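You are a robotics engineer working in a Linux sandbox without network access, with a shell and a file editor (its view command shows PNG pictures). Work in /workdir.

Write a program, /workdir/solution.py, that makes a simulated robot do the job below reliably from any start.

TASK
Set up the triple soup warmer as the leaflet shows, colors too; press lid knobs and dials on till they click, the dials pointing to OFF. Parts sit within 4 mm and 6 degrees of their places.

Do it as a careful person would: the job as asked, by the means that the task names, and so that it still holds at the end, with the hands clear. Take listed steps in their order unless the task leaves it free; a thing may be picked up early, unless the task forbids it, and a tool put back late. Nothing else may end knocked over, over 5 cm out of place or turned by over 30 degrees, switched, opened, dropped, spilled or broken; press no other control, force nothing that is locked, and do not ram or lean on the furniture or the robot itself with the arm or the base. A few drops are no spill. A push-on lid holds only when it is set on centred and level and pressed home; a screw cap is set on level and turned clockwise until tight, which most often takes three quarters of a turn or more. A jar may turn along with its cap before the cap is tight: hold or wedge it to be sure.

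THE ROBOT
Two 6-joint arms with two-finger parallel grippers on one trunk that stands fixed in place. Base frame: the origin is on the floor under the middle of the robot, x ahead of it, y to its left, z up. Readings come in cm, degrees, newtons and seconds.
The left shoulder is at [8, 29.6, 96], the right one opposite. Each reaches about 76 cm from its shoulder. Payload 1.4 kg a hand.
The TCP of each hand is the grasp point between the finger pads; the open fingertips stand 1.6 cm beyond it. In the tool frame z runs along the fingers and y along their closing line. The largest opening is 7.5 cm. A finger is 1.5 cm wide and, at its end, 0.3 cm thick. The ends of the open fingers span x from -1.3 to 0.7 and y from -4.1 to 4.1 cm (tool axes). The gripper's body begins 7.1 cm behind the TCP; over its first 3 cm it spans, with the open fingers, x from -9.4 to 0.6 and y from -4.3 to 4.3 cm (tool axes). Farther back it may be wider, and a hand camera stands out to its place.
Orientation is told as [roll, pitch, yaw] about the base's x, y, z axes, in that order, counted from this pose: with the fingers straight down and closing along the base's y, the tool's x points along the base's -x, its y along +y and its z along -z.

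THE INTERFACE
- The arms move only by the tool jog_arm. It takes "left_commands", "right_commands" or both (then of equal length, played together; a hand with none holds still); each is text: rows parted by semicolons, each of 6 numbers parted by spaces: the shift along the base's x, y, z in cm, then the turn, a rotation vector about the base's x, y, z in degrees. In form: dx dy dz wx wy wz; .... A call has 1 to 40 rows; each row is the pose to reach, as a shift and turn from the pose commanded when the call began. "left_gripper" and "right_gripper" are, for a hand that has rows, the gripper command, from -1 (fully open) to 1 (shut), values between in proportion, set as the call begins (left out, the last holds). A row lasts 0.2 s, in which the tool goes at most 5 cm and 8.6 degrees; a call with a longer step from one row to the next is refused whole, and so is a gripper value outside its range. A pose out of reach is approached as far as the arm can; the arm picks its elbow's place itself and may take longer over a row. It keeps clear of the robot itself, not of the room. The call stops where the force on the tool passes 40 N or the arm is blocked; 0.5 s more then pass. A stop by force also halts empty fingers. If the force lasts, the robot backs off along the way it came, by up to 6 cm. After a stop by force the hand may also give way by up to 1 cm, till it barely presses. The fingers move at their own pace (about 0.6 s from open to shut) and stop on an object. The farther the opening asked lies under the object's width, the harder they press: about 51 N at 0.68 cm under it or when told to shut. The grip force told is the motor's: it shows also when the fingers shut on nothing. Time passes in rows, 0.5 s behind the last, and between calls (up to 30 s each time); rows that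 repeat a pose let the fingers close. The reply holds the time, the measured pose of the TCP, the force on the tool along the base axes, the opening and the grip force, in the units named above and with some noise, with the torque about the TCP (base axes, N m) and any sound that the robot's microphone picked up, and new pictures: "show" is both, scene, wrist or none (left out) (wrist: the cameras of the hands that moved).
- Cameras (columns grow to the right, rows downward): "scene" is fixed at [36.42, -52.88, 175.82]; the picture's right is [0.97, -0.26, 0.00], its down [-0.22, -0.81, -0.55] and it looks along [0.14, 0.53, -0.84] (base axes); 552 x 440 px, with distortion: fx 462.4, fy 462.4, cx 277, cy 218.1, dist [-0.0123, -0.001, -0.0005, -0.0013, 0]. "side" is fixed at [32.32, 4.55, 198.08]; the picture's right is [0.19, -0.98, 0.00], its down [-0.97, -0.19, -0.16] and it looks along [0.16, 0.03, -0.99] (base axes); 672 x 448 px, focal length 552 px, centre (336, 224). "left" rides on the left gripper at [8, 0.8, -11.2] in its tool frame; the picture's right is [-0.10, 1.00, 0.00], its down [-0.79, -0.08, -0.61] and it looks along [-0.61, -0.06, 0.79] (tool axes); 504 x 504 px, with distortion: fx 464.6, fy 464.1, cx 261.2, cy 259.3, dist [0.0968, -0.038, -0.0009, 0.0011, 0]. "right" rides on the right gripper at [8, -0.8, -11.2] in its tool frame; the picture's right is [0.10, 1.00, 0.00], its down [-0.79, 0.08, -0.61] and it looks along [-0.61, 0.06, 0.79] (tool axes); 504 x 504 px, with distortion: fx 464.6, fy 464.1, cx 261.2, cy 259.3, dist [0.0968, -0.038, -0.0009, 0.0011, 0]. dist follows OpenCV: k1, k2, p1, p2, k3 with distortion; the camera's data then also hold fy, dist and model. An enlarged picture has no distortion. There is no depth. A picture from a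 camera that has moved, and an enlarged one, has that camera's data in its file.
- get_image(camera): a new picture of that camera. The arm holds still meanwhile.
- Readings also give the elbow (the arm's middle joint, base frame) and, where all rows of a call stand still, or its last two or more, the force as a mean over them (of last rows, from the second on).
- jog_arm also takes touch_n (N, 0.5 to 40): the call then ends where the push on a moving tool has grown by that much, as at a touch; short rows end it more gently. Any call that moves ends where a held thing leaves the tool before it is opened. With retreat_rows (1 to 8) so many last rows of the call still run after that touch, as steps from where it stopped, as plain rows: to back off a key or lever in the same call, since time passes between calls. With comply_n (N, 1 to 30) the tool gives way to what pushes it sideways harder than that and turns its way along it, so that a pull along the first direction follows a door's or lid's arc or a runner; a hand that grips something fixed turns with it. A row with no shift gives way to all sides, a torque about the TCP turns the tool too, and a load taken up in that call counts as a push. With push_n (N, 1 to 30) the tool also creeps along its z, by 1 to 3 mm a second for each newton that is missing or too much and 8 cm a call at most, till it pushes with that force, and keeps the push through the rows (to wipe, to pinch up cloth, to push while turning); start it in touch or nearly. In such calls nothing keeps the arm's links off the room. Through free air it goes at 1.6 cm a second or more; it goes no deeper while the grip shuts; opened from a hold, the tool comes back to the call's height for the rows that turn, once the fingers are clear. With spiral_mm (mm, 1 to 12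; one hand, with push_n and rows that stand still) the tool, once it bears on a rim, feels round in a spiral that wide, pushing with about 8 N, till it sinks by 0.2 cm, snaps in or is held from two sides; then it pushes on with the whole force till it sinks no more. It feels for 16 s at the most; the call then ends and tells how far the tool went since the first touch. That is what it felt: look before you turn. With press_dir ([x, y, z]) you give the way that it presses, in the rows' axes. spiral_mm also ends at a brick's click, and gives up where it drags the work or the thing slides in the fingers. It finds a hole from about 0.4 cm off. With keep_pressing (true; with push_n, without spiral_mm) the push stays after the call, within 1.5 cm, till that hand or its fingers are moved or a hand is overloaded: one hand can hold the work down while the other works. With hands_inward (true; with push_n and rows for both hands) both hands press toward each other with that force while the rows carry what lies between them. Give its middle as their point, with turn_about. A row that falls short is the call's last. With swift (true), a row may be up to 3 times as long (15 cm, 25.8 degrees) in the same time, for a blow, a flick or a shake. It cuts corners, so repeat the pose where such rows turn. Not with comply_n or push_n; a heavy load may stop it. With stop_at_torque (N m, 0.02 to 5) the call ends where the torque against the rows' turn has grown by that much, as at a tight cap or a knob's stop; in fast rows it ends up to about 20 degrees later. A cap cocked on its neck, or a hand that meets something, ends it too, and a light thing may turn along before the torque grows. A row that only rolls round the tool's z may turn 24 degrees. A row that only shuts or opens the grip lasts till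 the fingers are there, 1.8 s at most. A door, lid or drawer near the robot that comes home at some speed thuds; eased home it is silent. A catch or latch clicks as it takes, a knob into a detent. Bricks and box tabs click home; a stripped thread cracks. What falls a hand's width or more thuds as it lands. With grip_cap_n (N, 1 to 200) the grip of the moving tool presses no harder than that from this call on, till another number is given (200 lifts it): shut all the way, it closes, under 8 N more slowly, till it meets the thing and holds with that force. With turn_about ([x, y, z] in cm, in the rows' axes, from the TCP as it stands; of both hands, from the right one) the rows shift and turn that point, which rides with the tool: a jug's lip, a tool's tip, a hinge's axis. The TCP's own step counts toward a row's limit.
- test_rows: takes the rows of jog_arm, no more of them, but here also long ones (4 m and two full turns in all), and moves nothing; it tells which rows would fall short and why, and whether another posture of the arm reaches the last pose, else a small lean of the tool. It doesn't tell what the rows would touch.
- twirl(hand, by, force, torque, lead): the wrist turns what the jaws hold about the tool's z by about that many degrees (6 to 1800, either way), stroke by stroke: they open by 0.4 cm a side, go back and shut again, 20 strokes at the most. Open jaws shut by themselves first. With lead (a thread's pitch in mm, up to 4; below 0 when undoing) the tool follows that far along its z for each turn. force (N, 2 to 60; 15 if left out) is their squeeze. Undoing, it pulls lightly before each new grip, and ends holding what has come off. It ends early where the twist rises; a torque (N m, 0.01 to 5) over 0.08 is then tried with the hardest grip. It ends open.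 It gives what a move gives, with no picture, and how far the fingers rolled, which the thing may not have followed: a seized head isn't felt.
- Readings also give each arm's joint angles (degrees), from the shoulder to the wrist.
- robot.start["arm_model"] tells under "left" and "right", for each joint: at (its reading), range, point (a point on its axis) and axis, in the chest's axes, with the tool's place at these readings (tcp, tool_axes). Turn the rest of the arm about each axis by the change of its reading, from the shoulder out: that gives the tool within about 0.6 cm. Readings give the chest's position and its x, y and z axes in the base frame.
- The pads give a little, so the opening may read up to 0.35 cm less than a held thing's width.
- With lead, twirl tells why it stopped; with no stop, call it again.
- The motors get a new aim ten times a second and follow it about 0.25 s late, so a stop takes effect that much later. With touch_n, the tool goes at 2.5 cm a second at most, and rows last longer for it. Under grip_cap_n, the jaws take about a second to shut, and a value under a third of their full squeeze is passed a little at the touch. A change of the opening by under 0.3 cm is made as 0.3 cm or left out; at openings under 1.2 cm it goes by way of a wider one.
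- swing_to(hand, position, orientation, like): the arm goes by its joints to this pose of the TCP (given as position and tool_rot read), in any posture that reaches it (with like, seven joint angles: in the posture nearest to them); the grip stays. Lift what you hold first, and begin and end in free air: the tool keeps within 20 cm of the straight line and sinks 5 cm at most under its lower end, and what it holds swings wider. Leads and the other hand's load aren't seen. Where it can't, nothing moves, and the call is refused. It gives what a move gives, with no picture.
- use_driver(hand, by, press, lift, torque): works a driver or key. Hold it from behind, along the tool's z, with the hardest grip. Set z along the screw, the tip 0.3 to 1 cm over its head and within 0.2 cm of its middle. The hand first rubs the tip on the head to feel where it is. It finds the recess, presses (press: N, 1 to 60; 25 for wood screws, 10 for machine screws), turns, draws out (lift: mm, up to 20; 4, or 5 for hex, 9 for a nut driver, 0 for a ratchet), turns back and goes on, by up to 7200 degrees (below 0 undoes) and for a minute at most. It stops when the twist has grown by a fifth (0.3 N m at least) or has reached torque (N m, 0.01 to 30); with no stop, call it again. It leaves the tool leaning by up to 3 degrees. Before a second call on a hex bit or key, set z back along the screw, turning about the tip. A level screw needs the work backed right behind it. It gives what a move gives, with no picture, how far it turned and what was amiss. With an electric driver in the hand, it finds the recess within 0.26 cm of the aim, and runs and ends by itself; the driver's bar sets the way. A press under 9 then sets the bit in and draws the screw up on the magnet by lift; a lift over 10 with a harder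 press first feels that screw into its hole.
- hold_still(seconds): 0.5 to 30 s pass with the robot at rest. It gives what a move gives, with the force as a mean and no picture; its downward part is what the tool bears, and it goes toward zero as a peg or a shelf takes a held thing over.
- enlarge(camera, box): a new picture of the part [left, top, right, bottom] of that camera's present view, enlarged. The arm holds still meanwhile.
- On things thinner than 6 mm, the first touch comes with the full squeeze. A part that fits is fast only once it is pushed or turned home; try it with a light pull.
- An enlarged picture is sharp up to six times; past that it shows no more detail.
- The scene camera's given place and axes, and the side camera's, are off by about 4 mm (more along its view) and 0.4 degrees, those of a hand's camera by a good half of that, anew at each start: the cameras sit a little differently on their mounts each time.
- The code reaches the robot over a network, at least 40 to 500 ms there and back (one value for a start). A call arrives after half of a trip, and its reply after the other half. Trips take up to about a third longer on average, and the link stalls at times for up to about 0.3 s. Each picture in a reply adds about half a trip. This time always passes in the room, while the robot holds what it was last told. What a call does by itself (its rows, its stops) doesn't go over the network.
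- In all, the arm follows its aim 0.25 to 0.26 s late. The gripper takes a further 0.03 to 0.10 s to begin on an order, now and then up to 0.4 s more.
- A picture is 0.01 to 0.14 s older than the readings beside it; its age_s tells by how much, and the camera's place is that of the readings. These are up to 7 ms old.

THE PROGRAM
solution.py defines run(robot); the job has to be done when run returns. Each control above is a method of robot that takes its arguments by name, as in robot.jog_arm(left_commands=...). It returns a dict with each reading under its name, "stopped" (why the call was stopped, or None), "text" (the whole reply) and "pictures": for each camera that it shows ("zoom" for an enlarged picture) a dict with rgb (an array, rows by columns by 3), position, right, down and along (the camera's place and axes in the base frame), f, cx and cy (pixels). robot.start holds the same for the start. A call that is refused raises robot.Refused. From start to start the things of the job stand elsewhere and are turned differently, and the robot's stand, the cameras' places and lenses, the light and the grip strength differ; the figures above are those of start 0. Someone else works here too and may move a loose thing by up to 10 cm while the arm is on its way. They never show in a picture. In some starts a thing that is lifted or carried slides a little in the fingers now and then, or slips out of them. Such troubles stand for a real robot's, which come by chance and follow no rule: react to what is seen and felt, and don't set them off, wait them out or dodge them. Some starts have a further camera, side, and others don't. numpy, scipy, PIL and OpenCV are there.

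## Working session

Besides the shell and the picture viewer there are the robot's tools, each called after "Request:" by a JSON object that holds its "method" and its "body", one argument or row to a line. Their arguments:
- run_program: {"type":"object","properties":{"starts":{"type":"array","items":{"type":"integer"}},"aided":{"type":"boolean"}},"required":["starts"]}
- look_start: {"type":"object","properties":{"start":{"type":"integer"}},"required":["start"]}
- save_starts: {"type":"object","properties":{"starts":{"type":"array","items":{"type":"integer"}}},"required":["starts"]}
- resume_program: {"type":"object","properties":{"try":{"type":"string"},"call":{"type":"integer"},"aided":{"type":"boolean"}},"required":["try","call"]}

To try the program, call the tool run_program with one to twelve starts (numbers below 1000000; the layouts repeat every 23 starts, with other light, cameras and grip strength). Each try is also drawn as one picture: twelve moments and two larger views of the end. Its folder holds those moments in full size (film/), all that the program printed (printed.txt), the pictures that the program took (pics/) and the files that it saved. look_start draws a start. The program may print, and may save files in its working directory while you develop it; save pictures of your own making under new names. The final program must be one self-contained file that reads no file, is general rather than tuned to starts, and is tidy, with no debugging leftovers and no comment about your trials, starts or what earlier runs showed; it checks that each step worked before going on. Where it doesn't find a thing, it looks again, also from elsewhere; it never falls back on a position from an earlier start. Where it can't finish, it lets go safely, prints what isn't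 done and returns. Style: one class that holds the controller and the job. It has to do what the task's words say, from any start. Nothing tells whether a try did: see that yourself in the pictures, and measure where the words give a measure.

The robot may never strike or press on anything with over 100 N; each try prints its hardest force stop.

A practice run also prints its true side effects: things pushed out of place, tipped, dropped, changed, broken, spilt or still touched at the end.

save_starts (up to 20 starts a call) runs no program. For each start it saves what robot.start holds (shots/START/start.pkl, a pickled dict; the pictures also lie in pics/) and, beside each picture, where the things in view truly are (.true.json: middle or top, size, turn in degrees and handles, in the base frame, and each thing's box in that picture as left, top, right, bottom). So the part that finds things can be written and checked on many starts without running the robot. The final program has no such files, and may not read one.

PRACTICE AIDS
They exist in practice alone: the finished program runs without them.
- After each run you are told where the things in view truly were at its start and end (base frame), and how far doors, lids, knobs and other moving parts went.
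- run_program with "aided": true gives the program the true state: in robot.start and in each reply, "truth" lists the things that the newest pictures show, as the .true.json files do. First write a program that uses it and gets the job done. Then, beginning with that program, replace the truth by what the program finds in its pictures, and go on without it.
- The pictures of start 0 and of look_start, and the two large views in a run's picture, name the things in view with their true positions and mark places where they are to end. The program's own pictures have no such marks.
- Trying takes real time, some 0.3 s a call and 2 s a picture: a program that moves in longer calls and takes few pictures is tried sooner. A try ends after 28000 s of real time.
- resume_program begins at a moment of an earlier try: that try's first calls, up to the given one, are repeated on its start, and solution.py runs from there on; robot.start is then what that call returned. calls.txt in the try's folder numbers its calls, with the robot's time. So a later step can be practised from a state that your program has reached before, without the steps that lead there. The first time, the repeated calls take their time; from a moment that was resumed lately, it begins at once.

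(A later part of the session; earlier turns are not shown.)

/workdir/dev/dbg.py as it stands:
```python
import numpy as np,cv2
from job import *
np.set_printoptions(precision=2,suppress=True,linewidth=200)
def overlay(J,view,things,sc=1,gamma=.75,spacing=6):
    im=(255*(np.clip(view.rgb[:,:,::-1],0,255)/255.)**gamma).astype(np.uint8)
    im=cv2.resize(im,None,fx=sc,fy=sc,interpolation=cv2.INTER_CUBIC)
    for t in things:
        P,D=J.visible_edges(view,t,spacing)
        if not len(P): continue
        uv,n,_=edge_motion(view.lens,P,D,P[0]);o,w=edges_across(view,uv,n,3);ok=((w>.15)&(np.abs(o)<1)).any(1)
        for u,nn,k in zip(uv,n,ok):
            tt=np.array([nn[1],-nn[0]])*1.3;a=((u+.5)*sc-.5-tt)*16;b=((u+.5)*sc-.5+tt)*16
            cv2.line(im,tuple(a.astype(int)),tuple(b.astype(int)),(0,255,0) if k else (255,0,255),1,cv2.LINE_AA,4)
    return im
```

```bash
cd /workdir; cat src/f_job.py
```

```text
    # ------------------------------------------------------------ finding things

    def add_thing(self, name, kind, parent, pose):
        thing = self.add_frame(name, parent, pose, np.zeros(6), kind=kind, shape=SHAPES[kind], lost=True,
                               sightings=0, tints=[], pointer_seen=False, seat=None, tries=0)
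        self.things.append(thing)
        return thing

    def find_board(self, view, group, beside):
        """Searches a picture for a board with its parts: the warmer anywhere, the others around it."""
        board = group[0]
        if beside is None:
            self.reset(board, None, at(60, 12, TABLE), [8, 22, 0.01, 0.02, 0.02, 8])
        else:
            self.reset(board, None, levelled(self.world(self.boards["warmer"])) @ at(*beside),
                       [3, 4, 0.01, 0.02, 0.02, 4] if board.kind == "rack" else [5, 7, 0.01, 0.02, 0.02, 9])
        for part in group[1:]:
            self.reset(part, board, part.home[1], [0.3, 0.3, 0.02, 0.3, 0.3, 90 if part.kind == "dial" else 2])
        for slack, needed in (([0.5] * 3 + [1] * 3, 0.2), (GROUP_SLACK, 0.42)):
            view.blockers = self.blockers(view.camera) + self.solids_of(group)
            fit = self.fit(view, group, slack, needed=needed)
            if not (fit and fit.good and fit.count > 150):
                return
            self.accept(fit)
        self.boards[board.name] = board
        for thing in group:
            thing.lost = False
        view.blockers = self.blockers(view.camera)
        for thing in group:
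            self.note(view, thing, self.accept(self.fit(view, [thing])))

    def outlooks(self):
        """Pictures of the table: from the fixed cameras, then from the hands in several places."""
        for camera in self.fixed:
            yield self.take_view(camera)
        for name, position, angles in OUTLOOKS:
            arm = next(arm for arm in self.arms if arm.name == name)
            self.make_room_for(arm)
            self.travel(arm, rigid(pointing(*angles), position), 7.5)
            yield self.take_view(arm.camera)

    def survey(self):
        """Finds the boards and their parts, and shows each hand the table so that its errors become known."""
        groups = []
        for name, (kind, beside, parts) in BOARDS.items():
            group = [self.add_thing(name, kind, None, np.eye(4))]
            for part_kind, x, y in parts:
                group.append(self.add_thing(part_kind, part_kind, group[0], at(x, y, TRAY)))
                group[-1].home = group[0], group[-1].pose
            groups.append((group, beside))
        self.park(*self.arms)
        for view in self.outlooks():
            self.study(view)
            for group, beside in groups:
                close = group[0].kind != "rack" or view.camera.parent is not None
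                if group[0].lost and close and (beside is None or "warmer" in self.boards):
                    self.find_board(view, group, beside)
            if len(self.boards) == len(BOARDS) and all(self.doubt(arm.bend, None)[3:].max() < 1 for arm in self.arms):
                break
        missing = [name for name in BOARDS if name not in self.boards]
        if missing:
            raise RuntimeError("I didn't find the " + " and the ".join(missing))
        self.park(*self.arms)
        for board in self.boards.values():
            for camera in self.fixed:
                self.study(self.take_view(camera, self.world(board)[:3, 3] + 3 * UP, 19))

    def views_of(self, point, size=17):
        """Enlarged pictures of a place from the fixed cameras and the parked hands."""
        self.park(*self.arms)
        for camera in self.fixed + [arm.camera for arm in self.arms]:
            if framed(camera.lens, carry(inverse(self.world(camera)), [point]), 25)[0]:
                yield self.take_view(camera, point, size)

    def view_from_above(self, point):
        """A picture of a place from whichever hand gets a clear look down on it."""
        for tilt in (5, 15, 25, 35, 45):
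            for arm in sorted(self.arms, key=lambda arm: -arm.side * point[1]):
                axes = pointing(np.degrees(np.arctan2(point[1] - 30 * arm.side, point[0] - 6)), tilt)
                pose = rigid(axes, point - axes @ (-5, 0, 24))
                clear = gaps(self.obstacles(), pose[None], np.vstack([arm.cloud, self.finger_cloud(7.5)])).min()
                if joint_room(self.joints(arm, pose)) > 5 and clear >= 3:
                    self.make_room_for(arm)
                    self.travel(arm, pose, 7.5)
                    return [self.take_view(arm.camera)]
        return []

    def ground(self, points):
        """The height of what lies at each (x, y), down into wells and crocks."""
        levels = []
        for thing in self.present():
            levels.append(heights(self.solids_of([thing]), points, TABLE))
            for floor, radius in HOLLOWS.get(thing.kind, ()):
                floor = carry(self.world(thing), floor)
                levels[-1][np.linalg.norm(points - floor[:2], axis=1) < radius] = floor[2]
        return np.max(levels, axis=0)

    def likely_poses(self, part, views, centre, tips):
        """The poses, tipped by these angles and resting near a point, at which unexplained edges fit a part best."""
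        grid = centre[:2] + CELL * np.mgrid[-60:60, -60:60].transpose(1, 2, 0)
        ground, grid = self.ground(grid.reshape(-1, 2)).reshape(120, 120), grid[20:100, 20:100].reshape(-1, 2)
        bare = [without_edges(view, np.vstack([project(view.lens, self.visible_edges(view, thing, 1)[0])
                                               for thing in self.present()])) for view in views]
        found = []
        for stance in stances(part.kind, tips, 14):
            cloud = carry(stance, part.shape.cloud)
            cells = np.rint(0.93 * cloud[:, :2] / CELL).astype(int) + 20
            rests = np.max([ground[i:i + 80, j:j + 80] - z for (i, j), z in zip(cells, cloud[:, 2])], axis=0)
            spots, scores = np.c_[grid, rests.ravel()], np.zeros(len(grid))
            self.reset(part, None, at(*centre) @ stance, np.zeros(6))
            for view, edges in zip(views, bare):
                alone = Record(camera=view.camera, lens=view.lens, blockers=self.solids_of([part]))
                points, tangents = self.visible_edges(alone, part, 2)
                if len(points) > 20:
                    few = self.random.permutation(len(points))[:48]
                    shifts = np.tile(np.eye(4), (len(spots), 1, 1))
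                    shifts[:, :3, 3] = (spots - centre) @ self.world(view.camera)[:3, :3]
                    scores += edge_score(edges, shifts, points[few], tangents[few], 4)
            for _ in range(3):
                best = scores.argmax()
                found.append((scores[best], at(*spots[best]) @ stance))
                scores[np.linalg.norm(spots - spots[best], axis=1) < 2] = -np.inf
        return [pose for _, pose in sorted(found, key=lambda entry: -entry[0])[:10]]

    def locate(self, part, views, centre):
        """Fits a lost part at its likely poses, level or lying first and then leaning. Returns whether one fits."""
        def with_part(view):
            return Record(**{**vars(view), "blockers": view.blockers + self.solids_of([part])})

        def merit(pose):
            self.reset(part, None, pose, SEARCH_SLACK)
            fits = [fit for view in views if (fit := self.fit(with_part(view), [part]))]
            weights = np.minimum([fit.count for fit in fits], 100)
            return weights @ [fit.quality for fit in fits] / (weights.sum() + 25)

        score, best = 0.4, None
        for tips in ((0, *HANDLING[part.kind].falls), range(12, 175, 13)):
            for pose in self.likely_poses(part, views, centre, tips) if score < 0.6 else ():
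                score, best = max((score, best), (merit(pose), pose), key=lambda entry: entry[0])
        if best is None:
            return False
        self.reset(part, None, best, SEARCH_SLACK)
        for view in views * 2:
            self.accept(self.fit(with_part(view), [part]))
        return True

    def confirm(self, part):
        """Takes new pictures of where a part is believed to be. Returns whether most of them show it there."""
        part.lost, part.tints, part.pointer_seen = False, [], False
        self.loosen(part, GROUP_SLACK)
        middle = carry(self.world(part), part.shape.cloud.mean(0))
        results = [self.study(view, [part])[0] for view in self.views_of(middle, 12)]
        part.lost = results.count(False) > results.count(True)
        return not part.lost

    def search(self, part):
        """Finds a part that isn't where it should be: near there first, then all over the table."""
        last = self.world(part)
        near = np.r_[last[:2, 3], TABLE + 1]
        others = [np.array([x, y, TABLE + 1]) for x in (50, 72) for y in (-30, -6, 18, 42, 66)]
        for centre in [near] + sorted(others, key=lambda point: np.linalg.norm(point - near)):
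            views = {}
            for more in (self.views_of, self.view_from_above):
                for view in more(centre):
                    self.study(view)
                    views[view.camera.name] = view
                if views and self.locate(part, list(views.values()), centre) and self.confirm(part):
                    return
        self.reset(part, None, last, np.ones(6))
        raise RuntimeError(f"I can't find the {part.name}")

    # ------------------------------------------------------------ choosing grasps

    def grasp_costs(self, arm, part, pose, tipped, lift):
        """The cost of each grasp with the part at this pose, from joint limits and clearance."""
        rule, grasps = HANDLING[part.kind], grasps_for(part.kind, tipped)[0]
        key = arm.name, id(part), pose.tobytes(), tipped, lift
        if key not in self.known_costs:
            hands = (pose @ grasps).reshape(-1, 4, 4)
            q = self.joints(arm, hands)
            room = np.minimum(joint_room(q), joint_room(self.joints(arm, at(z=lift) @ hands)))
            costs, usable = np.full(len(hands), np.inf), (room > 2) & (tipped | (np.abs(q[:, 5]) < 85))
            hands, q, room, solids = hands[usable], q[usable], room[usable], self.obstacles(part)
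            fingers = gaps(solids, hands, self.finger_cloud(rule.opening), 1.2)
            body = gaps(solids, hands, arm.cloud, 2.2)
            cost = (np.maximum(0, 14 - room) ** 2 / 80 + (np.maximum(0, 70 - q[:, 2]) / 20) ** 2
                    + (q[:, 5] / 55) ** 2 + ((q[:, 4] - 90) / 35) ** 2
                    + 2 * ((1.2 - fingers) ** 2).sum(0) + 1.5 * ((2.2 - body) ** 2).sum(0))
            costs[usable] = np.where((fingers.min(0) > 0.1) & (body.min(0) > 0.35), cost, np.inf)
            self.known_costs[key] = costs.reshape(grasps.shape[:-2])
        return self.known_costs[key]

    def plan(self, part, source, target):
        """The cheapest way for one hand to take a part from one place to another; places are (parent, pose, depth)."""
        rule, best = HANDLING[part.kind], Record(cost=np.inf)
        start, end = (steadied(self.world(parent) @ pose) for parent, pose, _ in (source, target))
        tipped = max(lean(start), lean(end)) > 1
        grasps, awkwardness = grasps_for(part.kind, tipped)
        turns = (0, 180) if rule.symmetry == 180 else (0,)
        free = not rule.symmetry or tipped and not rule.flat
        for arm in self.arms:
            taking = self.grasp_costs(arm, part, start, tipped, source[2] + 1) + awkwardness
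            for drop, spin in [(d, s) for d in (rule.drops if target[2] else (0.05,)) for s in turns]:
                if taking.min() + drop >= best.cost:
                    break
                above = at(z=drop) @ end @ at(yaw=spin)
                putting = self.grasp_costs(arm, part, above, tipped, target[2] + 1.5 - drop) + 1.5 * drop
                total = taking + (putting.min(2, keepdims=True) if free else putting)
                index = np.unravel_index(total.argmin(), total.shape)
                if total[index] < best.cost:
                    extra = 360 / total.shape[2] * (putting[index[:2]].argmin() - index[2]) if free else spin
                    best = Record(cost=total[index], arm=arm, grasp=grasps[index], drop=drop, source=source,
                                  target=(target[0], target[1] @ at(yaw=extra), target[2]), final=False)
        return best

    def place_of(self, part):
        """Where a part is, and how deep it sits in what surrounds it."""
        if part.parent is None:
            return None, part.pose, max(0, -self.headroom(part))
        return part.parent, part.pose, 0 if part.parent.kind == "tray" else HANDLING[part.kind].entry

    def headroom(self, part):
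        """How far a part is above what lies below it, wells counted as covered."""
        cloud = carry(self.world(part), part.shape.cloud)
        return (cloud[:, 2] - heights(self.solids_of(t for t in self.present() if t is not part), cloud[:, :2], TABLE)).min()

    def free_spots(self, part, near, stance=np.eye(4)):
        """Places where a part can be set down for a while, well apart and the nearest to a point first."""
        rule, cloud = HANDLING[part.kind], carry(stance, part.shape.cloud)
        if rule.flat and lean(stance) < 1:
            return [(*part.home, rule.entry)]
        foot = np.abs(cloud[cloud[:, 2] < (0.1 if lean(stance) < 1 else 1.5), :2]).max() + 0.4
        spots, half = [], np.array([14, 13.5])
        grid = np.mgrid[-1:1:15j, -1:1:15j].reshape(2, -1).T * (half - min(foot, 2.1))
        poses = np.array([at(x, y, TRAY) for x, y in grid[(half - np.abs(grid)).max(1) > foot - 0.01]])
        for tray in (board for board in self.boards.values() if board.kind == "tray"):
            solids = [s for t in self.present() if t is not part and t is not tray for s in placed(t.shape.bulk, self.world(t))]
            clear = gaps(solids, self.world(tray) @ poses, cloud, 2.5).min(0)
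            spots += [(np.linalg.norm(carry(self.world(tray), pose[:3, 3])[:2] - near[:2]) - 4 * room, tray, pose @ stance)
                      for pose, room in zip(poses, clear) if room > 0.7]
        chosen = []
        for _, tray, pose in sorted(spots, key=lambda spot: spot[0]):
            if all(other is not tray or np.linalg.norm(pose[:2, 3] - taken[:2, 3]) > 3.5 for other, taken, _ in chosen):
                chosen.append((tray, pose, 0))
        return chosen

    def next_move(self, part, seat):
        """Straight to the seat if a hand can do that well, else by way of a spot on a tray."""
        source, target = self.place_of(part), seat.place
        best = self.plan(part, source, target)
        best.final, total = True, best.cost
        for tray, pose, depth in self.free_spots(part, WITHIN_BOTH_REACHES)[:4] if total > 9 else ():
            for spin in heading(self.relative(seat.parent, tray)) + np.array([-40, 0, 40]) if part.kind == "dial" else (0,):
                stop = tray, pose @ at(yaw=spin), depth
< truncated lines 256-263 >
...t), self.world(part)[:3, 3]
        front = np.array([30, np.clip(here[1], -20, 55)])
        upright = self.free_spots(part, here)[:2] + self.free_spots(part, front)[:3]
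        best = min((self.plan(part, source, spot) for spot in upright), key=lambda move: move.cost)
        if best.cost < 14:
            return best
        lying = [spot for stance in stances(part.kind, HANDLING[part.kind].falls[:1], 30)
                 for spot in self.free_spots(part, front, stance)[:2]]
        to_go = np.array([min(self.plan(part, spot, other).cost for other in upright) + 4 for spot in lying])
        to_go = (np.array([[0 if other is spot else self.plan(part, spot, other).cost + 4 for other in lying]
                           for spot in lying]) + to_go).min(1)
        moves = [(best.cost, best)] + [((move := self.plan(part, source, spot)).cost + rest, move)
                                       for spot, rest in zip(lying, to_go) if np.isfinite(rest)]
        return min(moves, key=lambda entry: entry[0])[1]

    # ------------------------------------------------------------ picking and placing

    def way_out(self, part, hand):
        """The way that open fingers come off a part: out of the mouth from a rim, else up as far as the pads allow."""
        return steadied(self.world(part))[:3, 2] if part.kind == "crock" else unit(UP - hand[2, 1] * hand[:3, 1])

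    def withdraw(self, arm, part):
        """Takes the open fingers off a part."""
        hand, distance = self.world(arm.hand), min(part.shape.cloud[:, 2].max() - HANDLING[part.kind].tips, 2.5) + 1.5
        if lean(self.world(part)) > 8:
            self.move_straight(arm, at(*distance * self.way_out(part, hand)) @ hand)
        else:
            self.rise(arm, distance)

    def pick(self, part, move):
        """Looks at the part from just above, grips and lifts it."""
        arm, rule, expected = move.arm, HANDLING[part.kind], self.world(part)

        def hand(distance):
            pose = steadied(self.world(part)) @ move.grasp
            pose = at(*distance * self.way_out(part, pose)) @ pose
            return self.within_reach(arm, pose, pose[:3, 3])

        def check(far):
            results = self.look(arm, [part], far, lambda: True)
            part.lost = not any(results) and (far or results != [None])
            shift = between(expected, self.world(part))
            if part.lost or np.linalg.norm(shift[:3]) > 1.5 or abs(shift[5]) > 12 and rule.symmetry:
                raise RuntimeError(f"the {part.name} isn't where it was")

        over = min(part.shape.cloud[:, 2].max() - rule.tips, 2.5) + 1.2
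        self.make_room_for(arm)
        self.travel(arm, hand(over), rule.opening)
        check(2)
        self.steer(arm, hand(over), PAD, 0.35, 2)
        self.move_straight(arm, hand(0.25))
        check(2)
        if self.steer(arm, hand(0), PAD, 1.15 * rule.play) > 0.4:
            raise RuntimeError(f"the fingers didn't come round the {part.name}")
        self.set_grip(arm, 0)
        if not -0.55 < arm.gap - rule.width < 0.35:
            self.set_grip(arm, rule.opening)
            self.loosen(part, self.jump_of(part))
            raise RuntimeError(f"the grip on the {part.name} failed")
        self.take_up(arm, part, move.grasp)
        self.rise(arm, move.source[2] + 2)
        self.check_load(arm, arm.hand, 0.2)

    def take_up(self, arm, part, grasp):
        """From now on the part rides in the hand, centred between the pads."""
        self.loosen(part, [0.08, 0.08, 0.03, 0.7, 0.7, 1.5])
        self.hang(part, arm.hand)
        arm.load = part
        across, middle = part.pose[1, :3], carry(grasp, PAD)
        self.loosen(part, 0.15 ** 2 * np.outer(*[np.r_[across, 0, 0, 0]] * 2))
        row = across @ lever(middle)[:3] @ self.drift_from(part, arm.hand)
        self.observe(row[None], [-carry(part.pose, middle)[1]], [0.08])

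    def check_load(self, arm, against, accuracy):
        """Measures the held part, which may have slid a little, against another frame."""
        self.loosen(arm.load, self.jump_of(arm.load) * 0.06 ** 2)
        if not self.measure(arm, arm.load, against, accuracy):
            self.loosen(arm.load, self.jump_of(arm.load))
            if not self.measure(arm, arm.load, against, accuracy):
                raise RuntimeError(f"I can't make out the {arm.load.name} in the hand")

    def place(self, arm, target, drop, press=False):
        """Carries the held part over its place, lines it up, and sets it in or presses it home."""
        part, rule, (parent, pose, depth) = arm.load, HANDLING[arm.load.kind], target

        def hand(height):
            goal = at(z=height) @ steadied(self.world(parent) @ pose)
            return self.within_reach(arm, goal @ inverse(part.pose), goal[:3, 3])

        self.travel(arm, hand(depth + 2.2))
        self.check_load(arm, parent, 0.08)
        if press and rule.symmetry and not part.pointer_seen:
            raise RuntimeError(f"I can't see where the {part.name} points")
        chances, drop = np.exp(-(MISSES ** 2).sum(1) / (2 * 0.22 ** 2)), 0.3 if press else drop
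        for attempt in range(7):
            shift = at(*MISSES[np.argmax(CATCHES @ chances)] * (attempt > 0))
            self.move_straight(arm, shift @ hand(depth + 0.8))
            self.check_load(arm, parent, rule.play * (0.5 if depth else 2))
            self.steer(arm, shift @ hand(depth + 0.45), part.pose[:3, 3], rule.play if depth else 0.25, 5)
            stages = [depth - 0.6, drop] if depth - 0.6 > drop + 0.4 else [drop]
            if all(self.lower(arm, shift @ hand(height)) for height in stages):
                if not press or self.press(arm, shift @ hand(0)):
                    return
            miss = self.offset(arm, hand(0))[:2]
            chances *= 1 - 0.85 * np.exp(-((MISSES - miss) ** 2).sum(1) / (2 * 0.16 ** 2))
        raise RuntimeError(f"the {part.name} doesn't go in")

    def offset(self, arm, pose):
        """Where the held part's foot is, from where it would be with the hand at this pose."""
        return self.world(arm.load)[:3, 3] - carry(pose, arm.load.pose[:3, 3])

    def lower(self, arm, pose):
        """Lowers the held part; where it catches, leans on it and then stirs it. Returns whether it got there."""
        self.move_straight(arm, pose, 0.3, free=False)
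        spiral = [turn([0, 0, 45 * i]) @ (stir, 0, -4) for i, stir in enumerate(np.linspace(0.8, 2.4, 20))]
        for forces in ([-4 * UP], spiral + [-4 * UP]):
            if self.offset(arm, pose)[2] > 0.33:
                self.push(arm, pose, forces)
        if self.offset(arm, pose)[2] < -0.3:
            self.move_straight(arm, pose, 0.3, free=False)
        offset = self.offset(arm, pose)
        return offset[2] < 0.33 and np.linalg.norm(offset[:2]) < 0.55

    def press(self, arm, pose):
        """Pushes down harder and harder. Returns whether it snapped."""
        before = self.snaps
        for force in (17, 23, 30):
            if self.snaps == before:
                self.push(arm, pose, [-force * UP] * 5 + [-1 * UP])
        return self.snaps > before

    def centre(self, arm, seat):
        """Eases the stack that a pressed part sits on back to the middle of its well."""
        warmer, part = self.boards["warmer"], arm.load
        self.measure(arm, part, warmer, 0.08)
        shift = carry(self.world(warmer), (0, seat.bay, 0)) - self.world(part)[:3, 3]
        self.steer(arm, at(*np.clip(shift[:2], -0.5, 0.5)) @ self.world(arm.hand), part.pose[:3, 3], 0.15, 2)

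    def let_go(self, arm, target):
        """Opens the fingers on a part that is at its target, withdraws them and looks where it has settled."""
        part, (parent, pose, _) = arm.load, target
        self.set_grip(arm, HANDLING[part.kind].opening)
        settled = pose if lean(pose) > 4 else at(*pose[:3, 3], heading(self.relative(part, parent)))
        arm.load, arm.sag = None, np.zeros(6)
        self.reset(part, parent, settled, [0.25, 0.25, 0.25, 2, 2, 4])
        self.withdraw(arm, part)
        part.lost = not self.measure(arm, part, parent, 0.09)

    def sits_in(self, part, seat):
        """Whether a part is in a seat, well within the tolerance."""
        rule, error = HANDLING[part.kind], inverse(seat.pose) @ self.relative(part, seat.parent)
        turned = abs(wrap(heading(error), rule.symmetry)) if rule.symmetry else 0
        return not part.lost and np.linalg.norm(error[:3, 3]) < 0.38 and lean(error) < 5 and turned < 5

    def set_down(self, arm):
        """Lowers the held part onto whatever lies below it, and lets go."""
        part = arm.load
        self.attempt(self.move_straight, arm, at(z=-max(0, self.headroom(part))) @ self.world(arm.hand), 0.4, False)
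        self.hang(part, None)
        arm.load, part.lost = None, True
        self.set_grip(arm, HANDLING[part.kind].opening)
        self.withdraw(arm, part)

    def put_back(self, arm, place):
        self.rise(arm, 3)
        self.place(arm, place, 0.1)
        self.let_go(arm, place)

    def recover(self, part, move):
        """After a mishap: puts back what the hand still holds, and gets the fingers clear."""
        arm = move.arm
        if arm.load is None:
            self.attempt(self.withdraw, arm, part)
        elif not self.attempt(self.put_back, arm, move.source) and arm.load:
            self.attempt(self.set_down, arm)

    # ------------------------------------------------------------ the job

    def attempt(self, action, *arguments):
        """Runs a step and returns whether it went through."""
        try:
            action(*arguments)
        except (RuntimeError, self.robot.Refused) as mishap:
            print(mishap)
            return False
        return True

    def name_colours(self, parts):
        """Of three parts the reddest is red, the greenest green and the other cream."""
        for part in parts:
            if not part.tints:
                self.look(None, [part], 3)
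        if not all(part.tints for part in parts):
            raise RuntimeError(f"I couldn't see the colour of each {parts[0].kind}")
        for colour, part in zip(("green", "cream", "red"), sorted(parts, key=lambda p: np.median(p.tints))):
            part.colour, part.name = colour, f"{colour} {part.kind}"

    def next_pair(self, parts, seats):
        """Shares the seats out among the parts, and returns the pair that is easiest now."""
        costs = np.full((len(parts), len(seats)), 1e4)
        for i, part in enumerate(parts):
            for j, seat in enumerate(seats):
                if part.kind not in COLOURED or part.colour == seat.colour:
                    costs[i, j] = min(self.plan(part, self.place_of(part), seat.place).cost, 30)
        i, j = min(zip(*linear_sum_assignment(costs)), key=lambda pair: costs[pair] + 10 * parts[pair[0]].tries)
        return parts[i], seats[j]

    def carry_out(self, part, seat, move):
        self.pick(part, move)
        press = move.final and HANDLING[part.kind].press
        self.place(move.arm, move.target, move.drop, press)
        if press:
            part.seat, seat.part = seat, part
            if part.kind in STACKED_ON:
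                self.attempt(self.centre, move.arm, seat)
        self.let_go(move.arm, move.target)
        if move.final and (self.sits_in(part, seat) or press):
            part.lost, part.seat, seat.part = False, seat, part
        if not part.lost and (part.seat or not move.final and lean(part.pose) < 4):
            self.rest_on(part, move.target[1])

    def advance(self, parts, seats):
        """One move toward filling these seats, or the search for a part that has gone astray."""
        part = next((part for part in parts if part.lost), None)
        if part:
            part.tries += 1 if self.attempt(self.search, part) else MOST_TRIES // 2
            return
        if parts[0].kind in COLOURED:
            self.name_colours([thing for thing in self.things if thing.kind == parts[0].kind])
        self.known_costs = {}
        part, seat = self.next_pair(parts, seats)
        part.tries += 1
        move = self.righting_move(part) if lean(self.world(part)) > 4 else self.next_move(part, seat)
        if not np.isfinite(move.cost):
            part.lost = True
            raise RuntimeError(f"no hand can take the {part.name} to its place")
        if not self.attempt(self.carry_out, part, seat, move):
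            self.recover(part, move)
        elif not move.final:
            part.tries -= 0.9

    def do_step(self, kind):
        """One step of the leaflet."""
        if not any(seat.kind == kind for seat in self.seats):
            below = [seat.part for seat in self.seats if seat.kind == STACKED_ON.get(kind)] or [self.boards["warmer"]] * 3
            self.seats += [Record(kind=kind, parent=parent, pose=at(*spot), colour=colour, bay=bay, part=None,
                                  place=(parent, at(*spot), HANDLING[kind].entry))
                           for parent, spot, colour, bay in zip(below, LEAFLET[kind], COLOURS, BAYS)]
        for _ in range(3 * MOST_TRIES):
            seats = [s for s in self.seats if s.kind == kind and s.parent and not s.part]
            parts = [p for p in self.things if p.kind == kind and not p.seat and p.tries < MOST_TRIES]
            if seats and parts:
                self.attempt(self.advance, parts, seats)

    def review(self):
        """With the hands clear, looks at every part again and takes those that have left their seats off the list."""
        for y in BAYS:
            seats = [s for s in self.seats if s.part and abs(self.relative(s.part, self.boards["warmer"])[1, 3] - y) < 6.9]
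            views = self.views_of(carry(self.world(self.boards["warmer"]), (-1, y, 8)), 13)
            results = [self.study(view, [seat.part for seat in seats]) for view in views]
            for seat, seen in zip(seats, zip(*results)):
                part = seat.part
                part.lost = not any(seen) and sum(result is not None for result in seen) > 1
                if not self.sits_in(part, seat):
                    print(f"the {part.name} is off its place")
                    part.seat, seat.part, part.tries = None, None, MOST_TRIES * HANDLING[part.kind].press

    def run(self):
        if self.attempt(self.survey):
            for _ in range(2):
                for kind in LEAFLET:
                    self.do_step(kind)
                self.attempt(self.review)
                if all(seat.part for seat in self.seats):
                    break
        self.attempt(self.park, *self.arms)
        undone = [f"the {side} {kind}" for kind, spots in LEAFLET.items() for side, colour, _ in zip(SIDES, COLOURS, spots)
                  if not any(seat.kind == kind and seat.colour == colour and seat.part for seat in self.seats)]
        print("Not done: " + ", ".join(undone) if undone else "The warmer is set up.")


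def run(robot):
    SoupWarmerJob(robot).run()
```

```bash
cd /workdir; sed -n 250,268p src/f_job.py; cat dev/devrun.py; for n in 50 53 55 56; do echo == $n; grep -A14 Traceback runs/026_start$n/printed.txt runs/026_start$n/log.txt | tail -30; done
```

```text
        source, target = self.place_of(part), seat.place
        best = self.plan(part, source, target)
        best.final, total = True, best.cost
        for tray, pose, depth in self.free_spots(part, WITHIN_BOTH_REACHES)[:4] if total > 9 else ():
            for spin in heading(self.relative(seat.parent, tray)) + np.array([-40, 0, 40]) if part.kind == "dial" else (0,):
                stop = tray, pose @ at(yaw=spin), depth
                onward = self.plan(part, stop, target).cost + 3
                if onward < total and (first := self.plan(part, source, stop)).cost + onward < total:
                    best, total = first, first.cost + onward
        return best

    def righting_move(self, part):
        """The first of the moves that stand a fallen part up; it may have to be laid down nearer, or turned, before."""
        source, here = self.place_of(part), self.world(part)[:3, 3]
        front = np.array([30, np.clip(here[1], -20, 55)])
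        upright = self.free_spots(part, here)[:2] + self.free_spots(part, front)[:3]
        best = min((self.plan(part, source, spot) for spot in upright), key=lambda move: move.cost)
        if best.cost < 14:
            return best
"""Dev wrapper: logs, overlays, checkpoints."""
import sys,os,pickle,time,json,traceback,glob
sys.path.insert(0,'/workdir/dev')
import job
import cv2;cv2.setNumThreads(1)
from dbg import *
class Rob:
    def __init__(s,r,n=0): s.r=r;s.start=r.start;s.n=n;s.Refused=r.Refused;s.t=r.start.get('t',0);s.real=0
    def __getattr__(s,k):
        def f(**kw):
            if s.t>Rob.limit: raise SystemError('too long')
            t0=time.time();s.n+=1;rep=getattr(s.r,k)(**kw);s.real+=time.time()-t0;s.t=rep.get('t',s.t);s.last=rep
            for l in rep['text'].split('\n'):
                if not l.startswith(('left','right','t:','chest','stops so')) and k in('jog_arm','swing_to') and l.strip(): print('    TEXT',s.n,l[:200])
            return rep
        return f
def ps(T): return '[%.2f %.2f %.2f | %.1f %.1f %.1f]'%(*T[:3,3],*turn_vector(T[:3,:3]))
class Dev(SoupWarmerJob):
    stop=None;keep=False;only=None;drops={};dropping=False
    def do_step(s,kind):
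        if not Dev.only or kind in Dev.only: super().do_step(kind)
    def travel(s,arm,pose,gap=None):
        p=arm.load
        s.dropping=bool(p and not hasattr(p,'dropped') and s.luck.random()<Dev.drops.get(p.kind,0))
        if p: p.dropped=True
        return super().travel(arm,pose,gap)
    def confirm(s,part):
        r=super().confirm(part);s.log('CONFIRM',r,ps(s.world(part)),'lean %.0f'%lean(s.world(part)));return r
    def dump(s,name,*more):
        s.flush();r=s.robot;s.robot=None;s.known_costs={};pickle.dump((r.n,s.__dict__,*more),open('%s_%d.pkl'%(name,r.n),'wb'));s.robot=r
    def __init__(s,robot): os.makedirs('o',exist_ok=True);s.moves=[];s.cur=None;s.luck=np.random.default_rng(int(os.getcwd().split('start')[-1].split('_')[0]));super().__init__(Rob(robot))
    def log(s,*a): print('%d t%.0f'%(s.robot.n,s.robot.t),*a,flush=True)
    def take_view(s,camera,around=None,size=11):
        s.flush();v=super().take_view(camera,around,size);v.pic=s.robot.last['pictures'][camera.name if around is None else 'zoom'];v.rgb=v.pic['rgb'];v.n=s.robot.n;v.notes=[];s.cur=v;return v
    def flush(s):
        v=s.cur;s.cur=None
        if v is None: return
        v.blockers=s.blockers(v.camera);a=[a for a in s.arms if a.camera is v.camera]
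        cv2.imwrite('o/%03d.jpg'%v.n,overlay(s,v,s.present()+(a[0].fingers if a else []),1.5),[1,88])
        if 'warmer' in s.boards:
            W=s.boards['warmer'];arm=a[0] if a else next((x for x in s.arms if x.load),s.arms[0])
            pickle.dump(dict(n=v.n,cam=v.camera.name,pic={k:x for k,x in v.pic.items() if k!='rgb'},eye=s.relative(v.camera,W),hand=s.relative(arm.hand,W),gap=arm.gap,q=1,held=arm.load and arm.load.kind,
                things=[(t.name,t.kind,s.relative(t,W)) for t in s.present()]),open('o/%03d.pkl'%v.n,'wb'))
    def note(s,view,thing,fit):
        if fit: view.notes.append('%s%.0f'%(thing.kind[:2],fit.quality*100)+('' if fit.good else '!'))
        return super().note(view,thing,fit)
    def study(s,view,focus=()):
        r=super().study(view,focus);x=''
        if focus:
            f=focus[-1];o=focus[0] if len(focus)>1 else f.parent
            x='| %s %s sd%s'%(f.name,ps(s.relative(f,o)),s.doubt(f,o)[:3].round(2))+(' inhand '+ps(f.pose) if any(a.load is f for a in s.arms) else '')
        s.log('  see',view.camera.name,' '.join(view.notes),x);return r
    def send(s,arm,aims,*a,**o):
        s.flush();q0,a0=arm.q,arm.aim
        if s.dropping:
            s.dropping=False;k=int(s.luck.uniform(.15,.9)*(len(aims)-3))+1;super().send(arm,aims[:k]);s.log('DROPPING',arm.load.name,k,len(aims),ps(s.world(arm.load)))
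            super().send(arm,aims[k:k+3],**{arm.name+'_gripper':float(1-min(7.5,HANDLING[arm.load.kind].opening+1)/3.75)})
            p=arm.load;s.hang(p,None);arm.load,p.lost=None,True;raise RuntimeError('dropped on purpose')
        try: return super().send(arm,aims,*a,**o)
        finally: s.moves.append(dict(n=s.robot.n,side=arm.side,q0=q0,a0=a0,aims=np.array(aims),q=arm.q,sag=s.holding_lead(arm,arm.q),load=arm.load and arm.load.kind,F=arm.force,who=sys._getframe(2).f_code.co_name))
    def steer(s,arm,pose,point,tol,tries=4):
        n=s.robot.n;e=lambda:between(s.world(arm.hand)@at(*point),pose@at(*point));e0=e();r=super().steer(arm,pose,point,tol,tries);s.log('  steer',s.robot.n-n,e0,'->',e());return r
    def push(s,arm,pose,forces):
        r=super().push(arm,pose,forces);s.log('  push',np.array(forces[0]),len(forces),'F',arm.force,'off',s.offset(arm,pose) if arm.load else between(pose,s.world(arm.hand)));return r
    def lower(s,arm,pose):
        s.log('  lower from',s.offset(arm,pose));r=super().lower(arm,pose);s.log('  lower',r,'off',between(pose@arm.load.pose,s.world(arm.load)),'F',arm.force);return r
    def set_grip(s,arm,gap): super().set_grip(arm,gap);s.log('  grip',gap,'->',arm.gap)
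    def pick(s,part,m):
        G=steadied(s.world(part))@m.grasp;P=levelled(s.world(m.target[0])@m.target[1])@m.grasp
        az=lambda T:np.degrees(np.arctan2(-T[0,1],T[1,1]))
        s.log('PICK',part.name,ps(s.world(part)),m.arm.name,'cost %.1f tilt %.0f az %.0f->%.0f drop %.1f'%(m.cost,np.degrees(np.arccos(-G[2,2])),az(G),az(P),m.drop),'to',P[:3,3],'final' if m.final else 'RELAY','lean %.0f->%.0f'%(lean(s.world(part)),lean(m.target[1])))
        return super().pick(part,m)
    def locate(s,part,views,centre):
        s.dump('loc',s.things.index(part),[(v.pic,v.camera,v.blockers) for v in views],centre);r=super().locate(part,views,centre);s.log('LOCATE',part.name,r,centre,len(views),ps(s.world(part)));return r
    def attempt(s,*a):
        r=super().attempt(*a)
        if not r: s.log('MISHAP in',a[0].__name__)
        return r
    def sits_in(s,part,seat):
        r=super().sits_in(part,seat);s.log('SEATED' if r else 'NOT SEATED',part.name,ps(inverse(seat.pose)@s.relative(part,seat.parent)));return r
    def find_board(s,view,group,beside):
        super().find_board(view,group,beside);s.log('board',group[0].name,not group[0].lost,ps(group[0].pose),' '.join(view.notes));view.notes=[]
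    def advance(s,parts,seats):
        s.dump('ck');r=s.robot
        s.log('CHECKPOINT',parts[0].kind,'real %.0f cpu %.0f'%(r.real,time.process_time()),time.strftime('%H:%M:%S'))
        if Dev.stop==parts[0].kind: raise SystemError('stop')
        return super().advance(parts,seats)
def main(robot,resume=None,stop=None,only=None,drops={},limit=1750):
    Dev.stop=stop;Dev.only=only;Dev.drops=drops;Rob.limit=limit;out=sys.stdout;sys.stdout=open('log.txt','w')
    if resume:
        n,d=pickle.load(open(glob.glob('/workdir/runs/'+resume)[0],'rb'));J=Dev.__new__(Dev);J.__dict__.update(d);J.robot=Rob(robot,n);os.makedirs('o',exist_ok=True);J.survey=lambda:None
        J.survey=None;del J.survey;Dev.survey=lambda s:None
        for t in J.things: t.shape=SHAPES[t.kind]
        for s in J.seats: s.pose=at(*LEAFLET[s.kind][COLOURS.index(s.colour)]);s.place=(s.parent,s.pose,HANDLING[s.kind].entry)
    else: J=Dev(robot);Dev.survey=SoupWarmerJob.survey
    try: J.run()
    except Exception: traceback.print_exc(file=sys.stdout)
    J.flush();pickle.dump(J.moves,open('moves.pkl','wb'))
    J.log('END real %.0f cpu %.0f'%(J.robot.real,time.process_time()),'joint offsets',[a.flange.learnt for a in J.arms])
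    if 'warmer' in J.boards:
        W=J.boards['warmer'];print('warmer',ps(W.pose))
        for s in J.seats:
            if s.part: e=J.relative(s.part,W);n=np.array(LEAFLET[s.kind][COLOURS.index(s.colour)][:2])+(0,s.bay*(s.kind in STACKED_ON));print('FINAL',s.kind,s.colour,'%.2f'%np.linalg.norm(e[:2,3]-n),e[:2,3]-n,'z %.2f lean %.1f yaw %.1f'%(e[2,3],lean(e),heading(e)))
    sys.stdout.flush();sys.stdout=out;print([l.strip()[:80] for l in open('log.txt') if l[:3] in('The','Not','Tra','the','I c','no ')][-6:])
== 50
runs/026_start50/printed.txt:["the lid isn't where it was", 'Traceback (most recent call last):']
--
runs/026_start50/log.txt:Traceback (most recent call last):
runs/026_start50/log.txt-  File "/workdir/dev/devrun.py", line 96, in main
runs/026_start50/log.txt-    try: J.run()
runs/026_start50/log.txt-         ~~~~~^^
runs/026_start50/log.txt-  File "/workdir/dev/job.py", line 1692, in run
runs/026_start50/log.txt-    self.do_step(kind)
runs/026_start50/log.txt-    ~~~~~~~~~~~~^^^^^^
runs/026_start50/log.txt-  File "/workdir/dev/devrun.py", line 21, in do_step
runs/026_start50/log.txt-    if not Dev.only or kind in Dev.only: super().do_step(kind)
runs/026_start50/log.txt-                                         ~~~~~~~~~~~~~~~^^^^^^
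runs/026_start50/log.txt-  File "/workdir/dev/job.py", line 1673, in do_step
runs/026_start50/log.txt-    self.attempt(self.advance, parts, seats)
runs/026_start50/log.txt-    ~~~~~~~~~~~~^^^^^^^^^^^^^^^^^^^^^^^^^^^^
runs/026_start50/log.txt-  File "/workdir/dev/devrun.py", line 76, in attempt
runs/026_start50/log.txt-    r=super().attempt(*a)
== 53
runs/026_start53/printed.txt:['Traceback (most recent call last):']
--
runs/026_start53/log.txt:Traceback (most recent call last):
runs/026_start53/log.txt-  File "/workdir/dev/devrun.py", line 96, in main
runs/026_start53/log.txt-    try: J.run()
runs/026_start53/log.txt-         ~~~~~^^
runs/026_start53/log.txt-  File "/workdir/dev/job.py", line 1692, in run
runs/026_start53/log.txt-    self.do_step(kind)
runs/026_start53/log.txt-    ~~~~~~~~~~~~^^^^^^
runs/026_start53/log.txt-  File "/workdir/dev/devrun.py", line 21, in do_step
runs/026_start53/log.txt-    if not Dev.only or kind in Dev.only: super().do_step(kind)
runs/026_start53/log.txt-                                         ~~~~~~~~~~~~~~~^^^^^^
runs/026_start53/log.txt-  File "/workdir/dev/job.py", line 1673, in do_step
runs/026_start53/log.txt-    self.attempt(self.advance, parts, seats)
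runs/026_start53/log.txt-    ~~~~~~~~~~~~^^^^^^^^^^^^^^^^^^^^^^^^^^^^
runs/026_start53/log.txt-  File "/workdir/dev/devrun.py", line 76, in attempt
runs/026_start53/log.txt-    r=super().attempt(*a)
== 55
runs/026_start55/printed.txt:['Traceback (most recent call last):']
--
runs/026_start55/log.txt:Traceback (most recent call last):
runs/026_start55/log.txt-  File "/workdir/dev/devrun.py", line 96, in main
runs/026_start55/log.txt-    try: J.run()
runs/026_start55/log.txt-         ~~~~~^^
runs/026_start55/log.txt-  File "/workdir/dev/job.py", line 1692, in run
runs/026_start55/log.txt-    self.do_step(kind)
runs/026_start55/log.txt-    ~~~~~~~~~~~~^^^^^^
runs/026_start55/log.txt-  File "/workdir/dev/devrun.py", line 21, in do_step
runs/026_start55/log.txt-    if not Dev.only or kind in Dev.only: super().do_step(kind)
runs/026_start55/log.txt-                                         ~~~~~~~~~~~~~~~^^^^^^
runs/026_start55/log.txt-  File "/workdir/dev/job.py", line 1673, in do_step
runs/026_start55/log.txt-    self.attempt(self.advance, parts, seats)
runs/026_start55/log.txt-    ~~~~~~~~~~~~^^^^^^^^^^^^^^^^^^^^^^^^^^^^
runs/026_start55/log.txt-  File "/workdir/dev/devrun.py", line 76, in attempt
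runs/026_start55/log.txt-    r=super().attempt(*a)
== 56
runs/026_start56/printed.txt:['Traceback (most recent call last):']
--
runs/026_start56/log.txt:Traceback (most recent call last):
runs/026_start56/log.txt-  File "/workdir/dev/devrun.py", line 96, in main
runs/026_start56/log.txt-    try: J.run()
runs/026_start56/log.txt-         ~~~~~^^
runs/026_start56/log.txt-  File "/workdir/dev/job.py", line 1692, in run
runs/026_start56/log.txt-    self.do_step(kind)
runs/026_start56/log.txt-    ~~~~~~~~~~~~^^^^^^
runs/026_start56/log.txt-  File "/workdir/dev/devrun.py", line 21, in do_step
runs/026_start56/log.txt-    if not Dev.only or kind in Dev.only: super().do_step(kind)
runs/026_start56/log.txt-                                         ~~~~~~~~~~~~~~~^^^^^^
runs/026_start56/log.txt-  File "/workdir/dev/job.py", line 1673, in do_step
runs/026_start56/log.txt-    self.attempt(self.advance, parts, seats)
runs/026_start56/log.txt-    ~~~~~~~~~~~~^^^^^^^^^^^^^^^^^^^^^^^^^^^^
runs/026_start56/log.txt-  File "/workdir/dev/devrun.py", line 76, in attempt
runs/026_start56/log.txt-    r=super().attempt(*a)
```

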